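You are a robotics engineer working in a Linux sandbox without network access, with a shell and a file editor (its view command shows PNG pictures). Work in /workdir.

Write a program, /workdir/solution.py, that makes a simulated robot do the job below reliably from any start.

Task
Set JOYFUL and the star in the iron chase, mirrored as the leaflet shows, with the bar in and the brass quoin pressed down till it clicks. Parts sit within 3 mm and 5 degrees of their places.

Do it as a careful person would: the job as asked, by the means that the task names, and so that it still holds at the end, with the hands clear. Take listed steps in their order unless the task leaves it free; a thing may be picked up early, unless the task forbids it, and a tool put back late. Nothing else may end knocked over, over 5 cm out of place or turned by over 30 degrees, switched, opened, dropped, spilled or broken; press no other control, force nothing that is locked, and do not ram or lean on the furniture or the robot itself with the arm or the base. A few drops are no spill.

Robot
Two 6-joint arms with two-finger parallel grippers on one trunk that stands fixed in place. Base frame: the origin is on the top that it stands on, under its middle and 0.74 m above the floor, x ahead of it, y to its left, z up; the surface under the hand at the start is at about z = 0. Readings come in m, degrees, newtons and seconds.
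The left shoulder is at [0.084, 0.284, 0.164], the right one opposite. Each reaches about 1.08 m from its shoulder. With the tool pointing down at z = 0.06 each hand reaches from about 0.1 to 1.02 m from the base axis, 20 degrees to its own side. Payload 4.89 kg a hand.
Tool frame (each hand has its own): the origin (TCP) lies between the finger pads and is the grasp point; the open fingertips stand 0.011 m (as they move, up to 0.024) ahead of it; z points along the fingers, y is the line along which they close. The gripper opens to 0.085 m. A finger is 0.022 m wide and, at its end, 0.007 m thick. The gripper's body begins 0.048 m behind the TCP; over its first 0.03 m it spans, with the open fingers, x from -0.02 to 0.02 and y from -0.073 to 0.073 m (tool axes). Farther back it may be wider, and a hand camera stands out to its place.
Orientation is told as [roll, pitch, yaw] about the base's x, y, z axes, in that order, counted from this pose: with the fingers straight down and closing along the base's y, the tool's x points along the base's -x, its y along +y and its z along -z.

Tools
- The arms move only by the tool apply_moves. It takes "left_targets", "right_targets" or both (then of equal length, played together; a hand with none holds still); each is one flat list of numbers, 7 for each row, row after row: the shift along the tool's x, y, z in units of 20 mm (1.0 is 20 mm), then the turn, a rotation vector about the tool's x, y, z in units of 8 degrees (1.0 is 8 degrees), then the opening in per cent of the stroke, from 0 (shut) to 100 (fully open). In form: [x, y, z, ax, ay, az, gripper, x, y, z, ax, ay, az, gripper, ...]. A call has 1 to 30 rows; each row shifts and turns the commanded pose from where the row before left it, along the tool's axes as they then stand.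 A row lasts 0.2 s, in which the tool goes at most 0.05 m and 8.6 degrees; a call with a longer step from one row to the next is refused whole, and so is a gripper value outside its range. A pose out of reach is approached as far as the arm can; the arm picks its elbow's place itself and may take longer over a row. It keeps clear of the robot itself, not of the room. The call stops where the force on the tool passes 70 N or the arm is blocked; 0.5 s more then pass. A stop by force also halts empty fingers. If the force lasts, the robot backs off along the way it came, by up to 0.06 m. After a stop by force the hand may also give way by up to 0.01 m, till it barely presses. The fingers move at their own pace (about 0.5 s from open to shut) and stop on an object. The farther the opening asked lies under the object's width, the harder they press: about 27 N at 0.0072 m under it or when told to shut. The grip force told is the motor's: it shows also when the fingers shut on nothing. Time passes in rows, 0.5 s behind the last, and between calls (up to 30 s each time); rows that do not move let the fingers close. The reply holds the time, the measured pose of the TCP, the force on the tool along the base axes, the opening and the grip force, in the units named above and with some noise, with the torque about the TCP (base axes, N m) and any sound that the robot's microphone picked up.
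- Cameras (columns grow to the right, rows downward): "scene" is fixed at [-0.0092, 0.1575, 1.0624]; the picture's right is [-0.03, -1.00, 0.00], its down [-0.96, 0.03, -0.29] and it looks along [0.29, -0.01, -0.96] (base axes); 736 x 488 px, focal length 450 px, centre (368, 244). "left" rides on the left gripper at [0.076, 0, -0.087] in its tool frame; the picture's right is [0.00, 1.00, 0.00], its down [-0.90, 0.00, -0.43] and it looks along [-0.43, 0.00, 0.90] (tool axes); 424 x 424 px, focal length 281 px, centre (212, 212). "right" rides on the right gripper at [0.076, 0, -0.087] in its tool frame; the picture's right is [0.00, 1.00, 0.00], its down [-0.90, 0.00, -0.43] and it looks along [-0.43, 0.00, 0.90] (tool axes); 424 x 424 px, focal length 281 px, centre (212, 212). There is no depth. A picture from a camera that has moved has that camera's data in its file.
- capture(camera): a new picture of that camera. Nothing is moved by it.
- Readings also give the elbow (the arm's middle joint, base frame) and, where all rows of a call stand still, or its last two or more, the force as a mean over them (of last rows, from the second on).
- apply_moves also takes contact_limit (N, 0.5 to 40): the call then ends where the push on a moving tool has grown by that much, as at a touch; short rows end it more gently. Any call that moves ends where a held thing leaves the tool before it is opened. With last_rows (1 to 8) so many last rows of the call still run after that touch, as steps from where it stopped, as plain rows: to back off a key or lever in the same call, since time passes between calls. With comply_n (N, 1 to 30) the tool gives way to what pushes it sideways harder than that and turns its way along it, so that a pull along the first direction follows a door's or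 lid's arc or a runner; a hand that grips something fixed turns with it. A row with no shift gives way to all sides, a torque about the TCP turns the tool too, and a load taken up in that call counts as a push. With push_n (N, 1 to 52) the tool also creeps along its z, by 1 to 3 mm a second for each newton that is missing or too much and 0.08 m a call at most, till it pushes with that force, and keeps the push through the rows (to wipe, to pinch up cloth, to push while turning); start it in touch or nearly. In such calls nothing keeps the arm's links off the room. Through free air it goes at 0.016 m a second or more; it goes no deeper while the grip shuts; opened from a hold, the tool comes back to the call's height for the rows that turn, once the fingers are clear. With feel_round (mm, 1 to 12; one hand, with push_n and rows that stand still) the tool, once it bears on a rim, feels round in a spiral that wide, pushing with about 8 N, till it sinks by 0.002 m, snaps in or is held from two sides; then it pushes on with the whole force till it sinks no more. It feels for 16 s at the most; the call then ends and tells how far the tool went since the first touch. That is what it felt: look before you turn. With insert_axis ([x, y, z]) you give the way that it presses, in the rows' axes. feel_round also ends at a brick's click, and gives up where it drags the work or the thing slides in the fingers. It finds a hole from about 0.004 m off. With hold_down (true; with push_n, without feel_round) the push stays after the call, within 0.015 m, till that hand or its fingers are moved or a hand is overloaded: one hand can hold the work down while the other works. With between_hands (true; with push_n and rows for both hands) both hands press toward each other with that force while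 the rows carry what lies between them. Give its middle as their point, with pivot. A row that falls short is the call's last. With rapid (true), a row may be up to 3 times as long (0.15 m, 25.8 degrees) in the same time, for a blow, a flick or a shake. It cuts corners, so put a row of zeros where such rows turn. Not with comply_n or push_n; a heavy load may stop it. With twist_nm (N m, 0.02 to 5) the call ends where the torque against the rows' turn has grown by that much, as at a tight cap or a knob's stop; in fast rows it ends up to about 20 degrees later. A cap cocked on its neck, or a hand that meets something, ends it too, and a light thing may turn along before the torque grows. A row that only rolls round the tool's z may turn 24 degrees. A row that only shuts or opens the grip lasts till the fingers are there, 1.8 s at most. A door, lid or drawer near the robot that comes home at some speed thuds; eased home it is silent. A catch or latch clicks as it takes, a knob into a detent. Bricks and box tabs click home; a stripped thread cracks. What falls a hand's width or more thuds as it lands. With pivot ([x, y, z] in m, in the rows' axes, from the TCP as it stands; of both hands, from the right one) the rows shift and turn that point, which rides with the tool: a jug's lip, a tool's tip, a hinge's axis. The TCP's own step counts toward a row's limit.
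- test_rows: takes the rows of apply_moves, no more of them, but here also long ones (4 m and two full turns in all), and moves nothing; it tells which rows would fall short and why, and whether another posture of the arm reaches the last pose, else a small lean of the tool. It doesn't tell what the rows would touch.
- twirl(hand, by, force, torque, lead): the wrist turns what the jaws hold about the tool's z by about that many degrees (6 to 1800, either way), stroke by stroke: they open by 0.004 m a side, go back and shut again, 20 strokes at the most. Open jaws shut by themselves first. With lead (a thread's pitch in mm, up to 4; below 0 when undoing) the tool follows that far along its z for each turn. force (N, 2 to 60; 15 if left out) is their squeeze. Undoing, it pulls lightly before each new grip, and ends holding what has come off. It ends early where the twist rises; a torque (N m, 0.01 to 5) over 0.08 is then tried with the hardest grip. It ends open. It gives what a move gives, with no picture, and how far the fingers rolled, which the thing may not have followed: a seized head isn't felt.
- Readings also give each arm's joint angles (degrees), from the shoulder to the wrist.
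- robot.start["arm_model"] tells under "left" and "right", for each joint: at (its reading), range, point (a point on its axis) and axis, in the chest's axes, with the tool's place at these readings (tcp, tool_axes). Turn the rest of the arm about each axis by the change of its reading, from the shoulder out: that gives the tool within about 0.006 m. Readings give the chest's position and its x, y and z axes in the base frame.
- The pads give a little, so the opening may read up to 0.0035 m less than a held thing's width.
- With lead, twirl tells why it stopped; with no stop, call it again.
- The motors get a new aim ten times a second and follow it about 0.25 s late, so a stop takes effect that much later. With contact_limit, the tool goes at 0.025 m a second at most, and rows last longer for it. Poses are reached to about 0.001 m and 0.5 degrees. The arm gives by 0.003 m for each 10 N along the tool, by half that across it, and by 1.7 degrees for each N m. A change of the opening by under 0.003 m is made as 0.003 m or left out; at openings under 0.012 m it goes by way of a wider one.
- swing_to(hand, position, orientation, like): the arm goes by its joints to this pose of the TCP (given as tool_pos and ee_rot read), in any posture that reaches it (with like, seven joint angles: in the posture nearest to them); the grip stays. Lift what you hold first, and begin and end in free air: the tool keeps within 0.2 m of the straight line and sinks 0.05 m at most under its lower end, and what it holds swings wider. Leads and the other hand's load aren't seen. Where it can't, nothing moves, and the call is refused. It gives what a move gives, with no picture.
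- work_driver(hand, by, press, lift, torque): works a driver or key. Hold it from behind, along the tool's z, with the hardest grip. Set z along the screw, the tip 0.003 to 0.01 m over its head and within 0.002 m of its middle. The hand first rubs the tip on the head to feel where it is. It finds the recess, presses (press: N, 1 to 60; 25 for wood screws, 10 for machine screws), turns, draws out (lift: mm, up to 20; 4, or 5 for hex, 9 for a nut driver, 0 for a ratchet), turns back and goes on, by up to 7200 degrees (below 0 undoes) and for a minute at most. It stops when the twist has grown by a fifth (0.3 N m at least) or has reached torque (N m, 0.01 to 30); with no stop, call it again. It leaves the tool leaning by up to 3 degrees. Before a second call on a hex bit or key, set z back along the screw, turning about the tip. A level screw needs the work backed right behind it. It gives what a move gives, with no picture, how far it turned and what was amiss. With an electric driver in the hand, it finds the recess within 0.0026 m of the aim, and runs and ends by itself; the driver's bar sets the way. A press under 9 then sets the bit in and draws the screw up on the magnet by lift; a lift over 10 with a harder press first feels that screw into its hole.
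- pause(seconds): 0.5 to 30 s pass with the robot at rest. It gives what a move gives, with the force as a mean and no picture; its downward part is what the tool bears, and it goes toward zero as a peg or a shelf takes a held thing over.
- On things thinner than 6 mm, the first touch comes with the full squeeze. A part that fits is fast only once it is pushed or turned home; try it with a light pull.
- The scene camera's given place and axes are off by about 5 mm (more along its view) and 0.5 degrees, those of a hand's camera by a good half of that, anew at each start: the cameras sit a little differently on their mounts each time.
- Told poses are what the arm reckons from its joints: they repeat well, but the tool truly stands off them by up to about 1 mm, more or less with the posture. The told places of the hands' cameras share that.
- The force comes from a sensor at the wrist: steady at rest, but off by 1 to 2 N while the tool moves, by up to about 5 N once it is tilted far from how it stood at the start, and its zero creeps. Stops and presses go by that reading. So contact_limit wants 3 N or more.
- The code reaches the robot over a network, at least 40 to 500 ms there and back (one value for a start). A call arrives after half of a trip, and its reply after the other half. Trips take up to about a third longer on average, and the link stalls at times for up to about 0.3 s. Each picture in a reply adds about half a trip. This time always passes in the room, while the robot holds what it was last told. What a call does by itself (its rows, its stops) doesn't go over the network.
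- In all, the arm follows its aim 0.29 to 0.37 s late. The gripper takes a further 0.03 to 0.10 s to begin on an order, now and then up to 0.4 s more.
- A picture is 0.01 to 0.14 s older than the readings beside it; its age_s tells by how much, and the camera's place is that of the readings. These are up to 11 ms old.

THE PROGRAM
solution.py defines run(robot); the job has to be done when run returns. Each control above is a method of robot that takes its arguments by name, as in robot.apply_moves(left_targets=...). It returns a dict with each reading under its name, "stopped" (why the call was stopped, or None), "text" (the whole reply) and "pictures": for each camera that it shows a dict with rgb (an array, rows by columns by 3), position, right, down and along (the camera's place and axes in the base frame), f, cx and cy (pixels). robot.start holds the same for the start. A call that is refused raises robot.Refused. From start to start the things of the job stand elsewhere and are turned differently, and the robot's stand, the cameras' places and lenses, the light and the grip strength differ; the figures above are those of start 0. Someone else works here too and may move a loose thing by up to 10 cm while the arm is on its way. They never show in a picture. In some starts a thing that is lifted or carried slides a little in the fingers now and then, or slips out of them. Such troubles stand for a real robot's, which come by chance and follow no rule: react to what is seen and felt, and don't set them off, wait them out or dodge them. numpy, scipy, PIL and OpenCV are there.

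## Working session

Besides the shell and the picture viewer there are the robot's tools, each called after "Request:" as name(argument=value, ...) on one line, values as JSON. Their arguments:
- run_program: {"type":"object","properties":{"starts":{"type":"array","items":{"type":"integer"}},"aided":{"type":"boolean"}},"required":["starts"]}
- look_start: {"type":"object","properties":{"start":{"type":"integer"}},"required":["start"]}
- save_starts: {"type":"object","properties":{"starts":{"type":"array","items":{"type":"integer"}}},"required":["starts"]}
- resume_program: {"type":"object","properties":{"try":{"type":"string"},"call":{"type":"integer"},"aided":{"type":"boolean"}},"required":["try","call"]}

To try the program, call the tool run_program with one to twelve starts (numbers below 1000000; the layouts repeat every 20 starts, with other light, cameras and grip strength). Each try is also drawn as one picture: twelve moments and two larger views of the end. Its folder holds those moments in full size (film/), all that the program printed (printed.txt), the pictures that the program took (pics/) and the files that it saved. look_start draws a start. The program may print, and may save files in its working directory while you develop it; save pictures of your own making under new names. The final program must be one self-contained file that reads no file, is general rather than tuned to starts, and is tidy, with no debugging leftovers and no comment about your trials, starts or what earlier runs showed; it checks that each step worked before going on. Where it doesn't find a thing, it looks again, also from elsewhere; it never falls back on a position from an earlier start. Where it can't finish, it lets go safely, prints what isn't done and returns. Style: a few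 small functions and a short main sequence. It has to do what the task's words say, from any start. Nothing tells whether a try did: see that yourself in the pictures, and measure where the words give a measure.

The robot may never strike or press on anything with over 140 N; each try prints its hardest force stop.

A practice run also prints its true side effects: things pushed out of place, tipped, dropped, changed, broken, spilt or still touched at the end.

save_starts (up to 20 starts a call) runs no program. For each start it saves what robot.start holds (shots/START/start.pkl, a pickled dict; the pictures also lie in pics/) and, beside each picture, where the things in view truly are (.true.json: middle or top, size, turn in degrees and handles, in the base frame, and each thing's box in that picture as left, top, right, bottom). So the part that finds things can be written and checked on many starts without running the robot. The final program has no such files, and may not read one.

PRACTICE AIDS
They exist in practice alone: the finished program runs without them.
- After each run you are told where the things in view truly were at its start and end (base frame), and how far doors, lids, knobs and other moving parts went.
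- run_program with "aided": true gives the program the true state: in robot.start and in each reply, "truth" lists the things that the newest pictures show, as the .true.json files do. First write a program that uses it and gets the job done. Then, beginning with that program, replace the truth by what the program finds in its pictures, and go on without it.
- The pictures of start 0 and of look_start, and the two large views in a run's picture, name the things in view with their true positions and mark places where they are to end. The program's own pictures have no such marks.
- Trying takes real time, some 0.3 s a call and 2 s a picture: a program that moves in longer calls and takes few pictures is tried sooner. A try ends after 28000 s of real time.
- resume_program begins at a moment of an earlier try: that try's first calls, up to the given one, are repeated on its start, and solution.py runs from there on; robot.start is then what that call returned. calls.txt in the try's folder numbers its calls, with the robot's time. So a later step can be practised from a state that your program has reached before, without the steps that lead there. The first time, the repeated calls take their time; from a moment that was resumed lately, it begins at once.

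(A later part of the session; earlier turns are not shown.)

Request:
run_program(starts=[312,313,314,315,316,317,318,320,321,323,326,331])

```text
start 312: the program ran to its end; ended at 1142 s after 677 calls; force stops 0; side effects: none; picture: runs/034_start312/film.png
truly, at the start (base frame, m): letter j block middle [0.404, 0.082, 0.02], turned -78.0 degrees; letter o block middle [0.21, -0.359, 0.02], turned -125.0 degrees; letter y block middle [0.209, 0.058, 0.02], turned 80.0 degrees; letter f block middle [0.434, -0.315, 0.02], turned -14.0 degrees; letter u block middle [0.208, 0.115, 0.02], turned -69.0 degrees; letter l block middle [0.351, -0.269, 0.02], turned 164.0 degrees; star block middle [0.352, -0.066, 0.02], turned 168.0 degrees; spacing bar middle [0.418, -0.168, 0.017], turned -74.0 degrees; brass quoin middle [0.409, 0.016, 0.019], turned 172.0 degrees; envelope pack middle [0.62, 0.365, 0.01], turned -83.0 degrees; greeting in type leaflet middle [0.603, -0.053, 0.133], turned -93.0 degrees; letterpress board middle [0.315, -0.125, 0.004], turned -90.0 degrees; iron chase middle [0.265, -0.125, 0.017], turned -90.0 degrees; jute twine middle [0.63, -0.555, 0.037], turned 90.0 degrees
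truly, at the end (base frame, m): letter j block middle [0.284, -0.207, 0.025], turned -90.0 degrees; letter o block middle [0.284, -0.183, 0.025], turned -90.0 degrees; letter y block middle [0.284, -0.155, 0.025], turned -90.0 degrees; letter f block middle [0.284, -0.13, 0.025], turned -90.0 degrees; letter u block middle [0.284, -0.105, 0.025], turned -90.0 degrees; letter l block middle [0.284, -0.08, 0.025], turned -90.0 degrees; star block middle [0.284, -0.053, 0.025], turned -90.0 degrees; spacing bar middle [0.259, -0.126, 0.022], turned -90.0 degrees; brass quoin middle [0.24, -0.125, 0.024], turned 90.0 degrees; greeting in type leaflet middle [0.603, -0.053, 0.133], turned -93.0 degrees; envelope pack middle [0.62, 0.365, 0.01], turned -83.0 degrees
Setback: gremlin.
Setback: gremlin.
Setback: gremlin.
Setback: the right arm was stopped: stopped in row 16 (right hand): the held thing left the tool; the commanded pose is now the measured one.
Setback: gremlin.
Setback: L does not lie where it was seen.
Setback: gremlin.
Setback: bar had to be slid along.
Setback: bar does not lie where it was seen.
Done: all is set and the quoin is home.

start 313: the program ran to its end; ended at 1191 s after 558 calls; force stops 0; side effects: none; picture: runs/034_start313/film.png
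truly, at the start (base frame, m): letter j block middle [0.314, 0.154, 0.02], turned 125.0 degrees; letter o block middle [0.44, -0.266, 0.019], turned -151.0 degrees; letter y block middle [0.231, 0.128, 0.02], turned -143.0 degrees; letter f block middle [0.362, -0.113, 0.02], turned 25.0 degrees; letter u block middle [0.223, 0.181, 0.02], turned -84.0 degrees; letter l block middle [0.418, -0.171, 0.02], turned 149.0 degrees; star block middle [0.409, 0.112, 0.02], turned 132.0 degrees; spacing bar middle [0.403, -0.025, 0.017], turned -90.0 degrees; brass quoin middle [0.341, 0.013, 0.019], turned -85.0 degrees; greeting in type leaflet middle [0.587, -0.001, 0.133], turned -97.0 degrees; envelope pack middle [0.62, 0.465, 0.01], turned -83.0 degrees; letterpress board middle [0.315, -0.025, 0.004], turned -90.0 degrees; iron chase middle [0.265, -0.025, 0.017], turned -90.0 degrees
truly, at the end (base frame, m): letter j block middle [0.283, -0.106, 0.025], turned -90.0 degrees; letter o block middle [0.337, -0.1, 0.028], turned -87.0 degrees; letter y block middle [0.231, 0.128, 0.02], turned -143.0 degrees; letter f block middle [0.369, -0.112, 0.02], turned 16.0 degrees; letter u block middle [0.223, 0.181, 0.02], turned -84.0 degrees; letter l block middle [0.418, -0.171, 0.02], turned 149.0 degrees; star block middle [0.409, 0.112, 0.02], turned 132.0 degrees; spacing bar middle [0.403, -0.025, 0.017], turned -90.0 degrees; brass quoin middle [0.341, 0.013, 0.019], turned -85.0 degrees
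Setback: gremlin.
Setback: the right arm was stopped: stopped in row 22 (right hand): the held thing left the tool; the commanded pose is now the measured one.
Setback: J does not lie where it was seen.
Setback: gremlin.
Setback: O does not lie where it was seen.
Setback: O does not lie where it was seen.
Setback: O does not lie where it was seen.
Setback: not all that is needed next is to be seen.
Setback: O does not lie where it was seen.
Setback: not all that is needed next is to be seen.
Setback: O does not lie where it was seen.
Setback: not all that is needed next is to be seen.
Setback: O does not lie where it was seen.
Setback: not all that is needed next is to be seen.
Setback: O does not lie where it was seen.
Setback: not all that is needed next is to be seen.
Not done: O is not set, Y is not set, F is not set, U is not set, L is not set, star is not set, bar is not set, quoin is not set, the quoin is not pressed home

start 314: the program ran to its end; ended at 760 s after 510 calls; force stops 0; side effects: none; picture: runs/034_start314/film.png
truly, at the start (base frame, m): letter j block middle [0.414, -0.162, 0.02], turned -11.0 degrees; letter o block middle [0.222, -0.285, 0.02], turned -32.0 degrees; letter y block middle [0.185, 0.062, 0.017], turned 46.0 degrees; letter f block middle [0.362, -0.283, 0.02], turned 45.0 degrees; letter u block middle [0.294, 0.17, 0.02], turned 93.0 degrees; letter l block middle [0.364, -0.228, 0.02], turned 72.0 degrees; star block middle [0.392, 0.061, 0.02], turned 176.0 degrees; spacing bar middle [0.454, -0.267, 0.009], turned 93.0 degrees; brass quoin middle [0.315, 0.07, 0.019], turned -16.0 degrees; greeting in type leaflet middle [0.601, -0.076, 0.133], turned -90.0 degrees; envelope pack middle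 [0.62, 0.415, 0.01], turned -83.0 degrees; letterpress board middle [0.315, -0.075, 0.004], turned -90.0 degrees; iron chase middle [0.265, -0.075, 0.017], turned -90.0 degrees; jute twine middle [0.63, -0.505, 0.037], turned 90.0 degrees
truly, at the end (base frame, m): letter j block middle [0.284, -0.157, 0.025], turned -90.0 degrees; letter o block middle [0.284, -0.133, 0.025], turned 90.0 degrees; letter y block middle [0.284, -0.105, 0.025], turned -90.0 degrees; letter f block middle [0.284, -0.08, 0.025], turned -90.0 degrees; letter u block middle [0.284, -0.055, 0.025], turned -90.0 degrees; letter l block middle [0.284, -0.03, 0.025], turned -90.0 degrees; star block middle [0.284, -0.003, 0.025], turned -90.0 degrees; spacing bar middle [0.259, -0.076, 0.022], turned 90.0 degrees; brass quoin middle [0.24, -0.075, 0.024], turned -90.0 degrees; greeting in type leaflet middle [0.601, -0.076, 0.133], turned -90.0 degrees
Setback: gremlin.
Setback: gremlin.
Setback: gremlin.
Done: all is set and the quoin is home.

start 315: the program ran to its end; ended at 774 s after 501 calls; force stops 0; side effects: none; picture: runs/034_start315/film.png
truly, at the start (base frame, m): letter j block middle [0.353, 0.079, 0.02], turned 7.0 degrees; letter o block middle [0.255, -0.356, 0.02], turned -22.0 degrees; letter y block middle [0.21, 0.123, 0.02], turned 25.0 degrees; letter f block middle [0.325, -0.34, 0.02], turned -10.0 degrees; letter u block middle [0.42, 0.15, 0.016], turned -77.0 degrees; letter l block middle [0.388, -0.313, 0.02], turned 29.0 degrees; star block middle [0.364, 0.027, 0.02], turned -175.0 degrees; spacing bar middle [0.403, -0.125, 0.017], turned -90.0 degrees; brass quoin middle [0.34, -0.22, 0.019], turned 92.0 degrees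; greeting in type leaflet middle [0.576, -0.07, 0.133], turned -93.0 degrees; letterpress board middle [0.315, -0.125, 0.004], turned -90.0 degrees; envelope pack middle [0.62, 0.365, 0.01], turned -83.0 degrees; iron chase middle [0.265, -0.125, 0.017], turned -90.0 degrees; jute twine middle [0.63, -0.555, 0.037], turned 90.0 degrees
truly, at the end (base frame, m): letter j block middle [0.283, -0.207, 0.025], turned -90.0 degrees; letter o block middle [0.283, -0.182, 0.025], turned 90.0 degrees; letter y block middle [0.283, -0.154, 0.025], turned -90.0 degrees; letter f block middle [0.283, -0.13, 0.025], turned -90.0 degrees; letter u block middle [0.283, -0.105, 0.025], turned -90.0 degrees; letter l block middle [0.283, -0.08, 0.025], turned -90.0 degrees; star block middle [0.283, -0.053, 0.025], turned -90.0 degrees; spacing bar middle [0.258, -0.125, 0.022], turned -90.0 degrees; brass quoin middle [0.24, -0.125, 0.024], turned -90.0 degrees; greeting in type leaflet middle [0.576, -0.07, 0.133], turned -93.0 degrees; envelope pack middle [0.62, 0.365, 0.01], turned -83.0 degrees
Setback: J does not lie where it was seen.
Setback: gremlin.
Setback: gremlin.
Done: all is set and the quoin is home.

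start 316: the program ran to its end; ended at 821 s after 439 calls; force stops 0; side effects: none; picture: runs/034_start316/film.png
truly, at the start (base frame, m): letter j block middle [0.342, 0.174, 0.02], turned 179.0 degrees; letter o block middle [0.25, -0.267, 0.02], turned -85.0 degrees; letter f block middle [0.432, -0.204, 0.02], turned -28.0 degrees; letter u block middle [0.221, 0.203, 0.02], turned -41.0 degrees; letter l block middle [0.303, -0.164, 0.02], turned -94.0 degrees; star block middle [0.355, 0.096, 0.02], turned 46.0 degrees; spacing bar middle [0.403, -0.025, 0.017], turned -90.0 degrees; brass quoin middle [0.351, -0.025, 0.019], turned -90.0 degrees; greeting in type leaflet middle [0.576, 0.048, 0.133], turned -93.0 degrees; envelope pack middle [0.62, 0.465, 0.01], turned -83.0 degrees; letterpress board middle [0.315, -0.025, 0.004], turned -90.0 degrees; iron chase middle [0.265, -0.025, 0.017], turned -90.0 degrees
truly, at the end (base frame, m): letter j block middle [0.284, -0.107, 0.025], turned -90.0 degrees; letter o block middle [0.284, -0.083, 0.025], turned -90.0 degrees; letter y block middle [0.284, -0.055, 0.025], turned -90.0 degrees; letter f block middle [0.284, -0.03, 0.025], turned -90.0 degrees; letter u block middle [0.284, -0.005, 0.025], turned -90.0 degrees; letter l block middle [0.283, 0.019, 0.025], turned -90.0 degrees; star block middle [0.283, 0.047, 0.025], turned -90.0 degrees; spacing bar middle [0.259, -0.025, 0.022], turned -90.0 degrees; brass quoin middle [0.24, -0.025, 0.024], turned -90.0 degrees; greeting in type leaflet middle [0.576, 0.048, 0.133], turned -93.0 degrees
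Setback: gremlin.
Setback: gremlin.
Setback: bar does not sit in its place.
Done: all is set and the quoin is home.

start 317: the program ran to its end; ended at 1066 s after 642 calls; force stops 0; side effects: none; picture: runs/034_start317/film.png
truly, at the start (base frame, m): letter j block middle [0.365, -0.027, 0.02], turned 168.0 degrees; letter o block middle [0.408, -0.334, 0.02], turned -163.0 degrees; letter y block middle [0.245, 0.07, 0.02], turned 80.0 degrees; letter f block middle [0.362, -0.097, 0.02], turned -91.0 degrees; letter u block middle [0.315, 0.175, 0.02], turned -44.0 degrees; letter l block middle [0.422, -0.27, 0.02], turned -34.0 degrees; star block middle [0.359, 0.037, 0.02], turned 94.0 degrees; spacing bar middle [0.403, -0.075, 0.017], turned -90.0 degrees; brass quoin middle [0.312, 0.1, 0.019], turned 90.0 degrees; greeting in type leaflet middle [0.569, 0.032, 0.133], turned -91.0 degrees; envelope pack middle [0.62, 0.415, 0.01], turned -83.0 degrees; letterpress board middle [0.315, -0.075, 0.004], turned -90.0 degrees; iron chase middle [0.265, -0.075, 0.017], turned -90.0 degrees; wax seal stand leaflet middle [0.609, 0.842, 0.113], turned -90.0 degrees
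truly, at the end (base frame, m): letter j block middle [0.284, -0.157, 0.025], turned -90.0 degrees; letter o block middle [0.284, -0.133, 0.025], turned -90.0 degrees; letter y block middle [0.284, -0.105, 0.025], turned -90.0 degrees; letter f block middle [0.284, -0.08, 0.025], turned -90.0 degrees; letter u block middle [0.284, -0.055, 0.025], turned -90.0 degrees; letter l block middle [0.284, -0.03, 0.025], turned -90.0 degrees; star block middle [0.284, -0.003, 0.025], turned -90.0 degrees; spacing bar middle [0.259, -0.076, 0.022], turned -90.0 degrees; brass quoin middle [0.24, -0.075, 0.024], turned 90.0 degrees; greeting in type leaflet middle [0.569, 0.032, 0.133], turned -91.0 degrees
Setback: a move was refused: row 1 steps farther than a row can; nothing moved.
Setback: gremlin.
Setback: gremlin.
Setback: quoin has slipped out of the fingers.
Setback: gremlin.
Done: all is set and the quoin is home.

start 318: the program ran to its end; ended at 1086 s after 630 calls; force stops 0; side effects: none; picture: runs/034_start318/film.png
truly, at the start (base frame, m): letter j block middle [0.298, 0.187, 0.02], turned -43.0 degrees; letter o block middle [0.133, -0.185, 0.017], turned -102.0 degrees; letter y block middle [0.158, 0.13, 0.02], turned -157.0 degrees; letter f block middle [0.274, -0.189, 0.02], turned 29.0 degrees; letter u block middle [0.327, 0.247, 0.017], turned 171.0 degrees; letter l block middle [0.297, -0.072, 0.02], turned 86.0 degrees; star block middle [0.326, 0.095, 0.02], turned 88.0 degrees; spacing bar middle [0.353, -0.025, 0.017], turned -90.0 degrees; brass quoin middle [0.383, 0.107, 0.019], turned -143.0 degrees; greeting in type leaflet middle [0.533, -0.061, 0.133], turned -90.0 degrees; envelope pack middle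 [0.57, 0.465, 0.01], turned -83.0 degrees; wax seal stand leaflet middle [0.559, 0.892, 0.113], turned -90.0 degrees; letterpress board middle [0.265, -0.025, 0.004], turned -90.0 degrees
truly, at the end (base frame, m): letter j block middle [0.234, -0.107, 0.025], turned -90.0 degrees; letter o block middle [0.234, -0.082, 0.025], turned -90.0 degrees; letter y block middle [0.234, -0.054, 0.025], turned -90.0 degrees; letter f block middle [0.234, -0.03, 0.025], turned -90.0 degrees; letter u block middle [0.233, -0.004, 0.025], turned -90.0 degrees; letter l block middle [0.234, 0.02, 0.025], turned -90.0 degrees; star block middle [0.233, 0.047, 0.025], turned -90.0 degrees; spacing bar middle [0.208, -0.025, 0.022], turned -90.0 degrees; brass quoin middle [0.19, -0.025, 0.024], turned 90.0 degrees; greeting in type leaflet middle [0.533, -0.061, 0.133], turned -90.0 degrees; jute twine middle [0.58, -0.455, 0.037], turned 90.0 degrees
Setback: gremlin.
Setback: gremlin.
Setback: gremlin.
Setback: gremlin.
Setback: gremlin.
Done: all is set and the quoin is home.

start 320: the program ran to its end; ended at 1112 s after 671 calls; force stops 0; side effects: none; picture: runs/034_start320/film.png
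truly, at the start (base frame, m): letter j block middle [0.296, 0.043, 0.02], turned 55.0 degrees; letter o block middle [0.399, -0.26, 0.016], turned -177.0 degrees; letter y block middle [0.138, 0.179, 0.018], turned -121.0 degrees; letter f block middle [0.249, -0.22, 0.02], turned -99.0 degrees; letter u block middle [0.265, 0.2, 0.02], turned -113.0 degrees; letter l block middle [0.364, 0.115, 0.02], turned -70.0 degrees; star block middle [0.28, 0.115, 0.02], turned -60.0 degrees; spacing bar middle [0.353, -0.025, 0.017], turned -90.0 degrees; brass quoin middle [0.319, -0.088, 0.019], turned 83.0 degrees; greeting in type leaflet middle [0.54, 0.027, 0.133], turned -94.0 degrees; envelope pack middle [0.57, 0.465, 0.01], turned -83.0 degrees; letterpress board middle [0.265, -0.025, 0.004], turned -90.0 degrees; jute twine middle [0.58, -0.455, 0.037], turned 90.0 degrees; iron chase middle [0.215, -0.025, 0.017], turned -90.0 degrees
truly, at the end (base frame, m): letter j block middle [0.233, -0.106, 0.025], turned -90.0 degrees; letter o block middle [0.233, -0.082, 0.025], turned -90.0 degrees; letter y block middle [0.233, -0.054, 0.025], turned -90.0 degrees; letter f block middle [0.234, -0.03, 0.025], turned -90.0 degrees; letter u block middle [0.234, -0.004, 0.025], turned -90.0 degrees; letter l block middle [0.234, 0.02, 0.025], turned -90.0 degrees; star block middle [0.234, 0.047, 0.025], turned -90.0 degrees; spacing bar middle [0.208, -0.025, 0.022], turned 90.0 degrees; brass quoin middle [0.19, -0.025, 0.024], turned -90.0 degrees; jute twine middle [0.58, -0.455, 0.037], turned 90.0 degrees; greeting in type leaflet middle [0.54, 0.027, 0.133], turned -94.0 degrees
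Setback: gremlin.
Setback: gremlin.
Setback: there is no way to grip bar.
Setback: gremlin.
Setback: gremlin.
Setback: gremlin.
Done: all is set and the quoin is home.

start 321: the program ran to its end; ended at 947 s after 577 calls; force stops 0; side effects: none; picture: runs/034_start321/film.png
truly, at the start (base frame, m): letter j block middle [0.366, 0.07, 0.02], turned 32.0 degrees; letter o block middle [0.227, -0.286, 0.02], turned -90.0 degrees; letter y block middle [0.139, 0.092, 0.018], turned -123.0 degrees; letter f block middle [0.322, -0.321, 0.02], turned 59.0 degrees; letter u block middle [0.135, 0.029, 0.017], turned 80.0 degrees; letter l block middle [0.362, -0.242, 0.02], turned 66.0 degrees; star block middle [0.308, 0.01, 0.02], turned 107.0 degrees; spacing bar middle [0.329, -0.125, 0.017], turned -61.0 degrees; brass quoin middle [0.358, 0.01, 0.019], turned 80.0 degrees; greeting in type leaflet middle [0.538, -0.1, 0.133], turned -95.0 degrees; envelope pack middle [0.57, 0.365, 0.01], turned -83.0 degrees; letterpress board middle [0.265, -0.125, 0.004], turned -90.0 degrees; iron chase middle [0.215, -0.125, 0.017], turned -90.0 degrees
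truly, at the end (base frame, m): letter j block middle [0.233, -0.207, 0.025], turned -90.0 degrees; letter o block middle [0.233, -0.183, 0.025], turned -90.0 degrees; letter y block middle [0.233, -0.155, 0.025], turned -90.0 degrees; letter f block middle [0.233, -0.13, 0.025], turned -90.0 degrees; letter u block middle [0.233, -0.105, 0.025], turned -90.0 degrees; letter l block middle [0.233, -0.08, 0.025], turned -90.0 degrees; star block middle [0.233, -0.053, 0.025], turned -90.0 degrees; spacing bar middle [0.208, -0.125, 0.022], turned -90.0 degrees; brass quoin middle [0.19, -0.125, 0.024], turned 90.0 degrees; greeting in type leaflet middle [0.538, -0.1, 0.133], turned -95.0 degrees; envelope pack middle [0.57, 0.365, 0.01], turned -83.0 degrees
Setback: gremlin.
Setback: the left arm was stopped: stopped in row 3 (left hand): the held thing left the tool; the commanded pose is now the measured one.
Setback: star has slipped out of the fingers.
Setback: gremlin.
Setback: gremlin.
Setback: gremlin.
Done: all is set and the quoin is home.

start 323: the program ran to its end; ended at 702 s after 471 calls; force stops 0; side effects: none; picture: runs/034_start323/film.png
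truly, at the start (base frame, m): letter j block middle [0.274, 0.106, 0.02], turned 106.0 degrees; letter o block middle [0.201, 0.064, 0.02], turned -163.0 degrees; letter y block middle [0.352, 0.183, 0.02], turned 30.0 degrees; letter f block middle [0.266, -0.243, 0.02], turned -121.0 degrees; letter u block middle [0.295, 0.182, 0.02], turned 47.0 degrees; letter l block middle [0.362, -0.2, 0.02], turned -128.0 degrees; star block middle [0.371, 0.078, 0.02], turned -180.0 degrees; spacing bar middle [0.394, -0.059, 0.014], turned 97.0 degrees; brass quoin middle [0.301, -0.075, 0.019], turned -90.0 degrees; greeting in type leaflet middle [0.548, -0.01, 0.133], turned -90.0 degrees; envelope pack middle [0.57, 0.415, 0.01], turned -83.0 degrees; letterpress board middle [0.265, -0.075, 0.004], turned -90.0 degrees; iron chase middle [0.215, -0.075, 0.017], turned -90.0 degrees
truly, at the end (base frame, m): letter j block middle [0.233, -0.157, 0.025], turned -90.0 degrees; letter o block middle [0.233, -0.132, 0.025], turned 90.0 degrees; letter y block middle [0.233, -0.104, 0.025], turned -90.0 degrees; letter f block middle [0.233, -0.08, 0.025], turned -90.0 degrees; letter u block middle [0.233, -0.055, 0.025], turned -90.0 degrees; letter l block middle [0.234, -0.03, 0.025], turned -90.0 degrees; star block middle [0.234, -0.003, 0.025], turned -90.0 degrees; spacing bar middle [0.208, -0.075, 0.022], turned 90.0 degrees; brass quoin middle [0.19, -0.075, 0.024], turned -90.0 degrees
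Setback: gremlin.
Setback: gremlin.
Done: all is set and the quoin is home.

start 326: the program ran to its end; ended at 1050 s after 622 calls; force stops 0; side effects: none; picture: runs/034_start326/film.png
truly, at the start (base frame, m): letter j block middle [0.254, 0.077, 0.02], turned 162.0 degrees; letter o block middle [0.116, -0.261, 0.02], turned -14.0 degrees; letter y block middle [0.232, 0.163, 0.02], turned -35.0 degrees; letter f block middle [0.344, -0.29, 0.017], turned 86.0 degrees; letter u block middle [0.14, 0.171, 0.02], turned -132.0 degrees; letter l block middle [0.254, -0.233, 0.02], turned -155.0 degrees; star block middle [0.25, 0.01, 0.02], turned -93.0 degrees; spacing bar middle [0.303, -0.075, 0.017], turned -90.0 degrees; brass quoin middle [0.251, -0.075, 0.019], turned -90.0 degrees; greeting in type leaflet middle [0.483, 0.054, 0.133], turned -94.0 degrees; envelope pack middle [0.52, 0.415, 0.01], turned -83.0 degrees
truly, at the end (base frame, m): letter j block middle [0.184, -0.157, 0.025], turned -90.0 degrees; letter o block middle [0.184, -0.132, 0.025], turned 90.0 degrees; letter y block middle [0.184, -0.104, 0.025], turned -90.0 degrees; letter f block middle [0.184, -0.08, 0.025], turned -90.0 degrees; letter u block middle [0.184, -0.054, 0.025], turned -90.0 degrees; letter l block middle [0.184, -0.03, 0.025], turned -90.0 degrees; star block middle [0.183, -0.002, 0.025], turned -90.0 degrees; spacing bar middle [0.159, -0.075, 0.022], turned -90.0 degrees; brass quoin middle [0.14, -0.075, 0.024], turned -90.0 degrees; greeting in type leaflet middle [0.483, 0.054, 0.133], turned -94.0 degrees
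Setback: O does not lie where it was seen.
Setback: gremlin.
Setback: gremlin.
Setback: gremlin.
Setback: gremlin.
Setback: bar had to be slid along.
Setback: gremlin.
Done: all is set and the quoin is home.

start 331: the program ran to its end; ended at 688 s after 468 calls; force stops 0; side effects: none; picture: runs/034_start331/film.png
truly, at the start (base frame, m): letter j block middle [0.296, 0.127, 0.02], turned -16.0 degrees; letter o block middle [0.383, -0.307, 0.02], turned -164.0 degrees; letter y block middle [0.245, 0.07, 0.02], turned 80.0 degrees; letter f block middle [0.457, -0.28, 0.012], turned -142.0 degrees; letter u block middle [0.237, 0.155, 0.02], turned -21.0 degrees; letter l block middle [0.326, -0.244, 0.02], turned 177.0 degrees; star block middle [0.359, 0.052, 0.02], turned -65.0 degrees; spacing bar middle [0.447, 0.016, 0.009], turned -92.0 degrees; brass quoin middle [0.351, -0.075, 0.019], turned -90.0 degrees; greeting in type leaflet middle [0.586, -0.107, 0.133], turned -95.0 degrees; envelope pack middle [0.62, 0.415, 0.01], turned -83.0 degrees; letterpress board middle [0.315, -0.075, 0.004], turned -90.0 degrees; iron chase middle [0.265, -0.075, 0.017], turned -90.0 degrees; jute twine middle [0.63, -0.505, 0.037], turned 90.0 degrees
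truly, at the end (base frame, m): letter j block middle [0.284, -0.157, 0.025], turned -90.0 degrees; letter o block middle [0.284, -0.132, 0.025], turned -90.0 degrees; letter y block middle [0.284, -0.104, 0.025], turned -90.0 degrees; letter f block middle [0.284, -0.08, 0.025], turned -90.0 degrees; letter u block middle [0.284, -0.055, 0.025], turned -90.0 degrees; letter l block middle [0.284, -0.03, 0.025], turned -90.0 degrees; star block middle [0.284, -0.003, 0.025], turned -90.0 degrees; spacing bar middle [0.259, -0.075, 0.022], turned -90.0 degrees; brass quoin middle [0.24, -0.075, 0.024], turned -90.0 degrees; greeting in type leaflet middle [0.586, -0.107, 0.133], turned -95.0 degrees
Setback: gremlin.
Done: all is set and the quoin is home.
```

```bash
cd /workdir; ls; ls dev; wc -l dev/p*.py
```

```text
__pycache__
dev
pics
runs
shots
solution.py
start0
tmp
bak
bak2
bak3
bak4
build.sh
cal.py
cq.py
dl.py
e1.py
e2.py
e3.py
e4.py
e5.py
ed.py
final.py
g1.py
g2.py
ih.py
lg.sh
lib0.py
m1.py
m2.py
m3.py
m4.py
m5.py
meas.py
mont.py
p1_geometry.py
p2_shapes.py
p3_track.py
p4_find.py
p5_arm.py
p6_plan.py
p7_work.py
p8_main.py
rec.py
sh.py
sim.py
t1.py
t10.py
t11.py
t12.py
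t2.py
t3.py
t4.py
t5.py
t6.py
t7.py
t8.py
t9.py
u1.py
u2.py
u3.py
u4.py
u5.py
u6.py
u7.py
unused.py
v1.py
w1.py
w10.py
w10b.py
w11.py
w12.py
w13.py
w14.py
w15.py
w16.py
w17.py
w18.py
w19.py
w2.py
w20.py
w21.py
w22.py
w23.py
w24.py
w3.py
w4.py
w5.py
w6.py
w7.py
w8.py
w9.py
x_bar.py
x_collect.py
x_exp.py
x_exp_quoin.py
x_gremlin.py
x_resume.py
x_run.py
  111 dev/p1_geometry.py
  214 dev/p2_shapes.py
  254 dev/p3_track.py
  464 dev/p4_find.py
  137 dev/p5_arm.py
  170 dev/p6_plan.py
  470 dev/p7_work.py
   31 dev/p8_main.py
 1851 total
```

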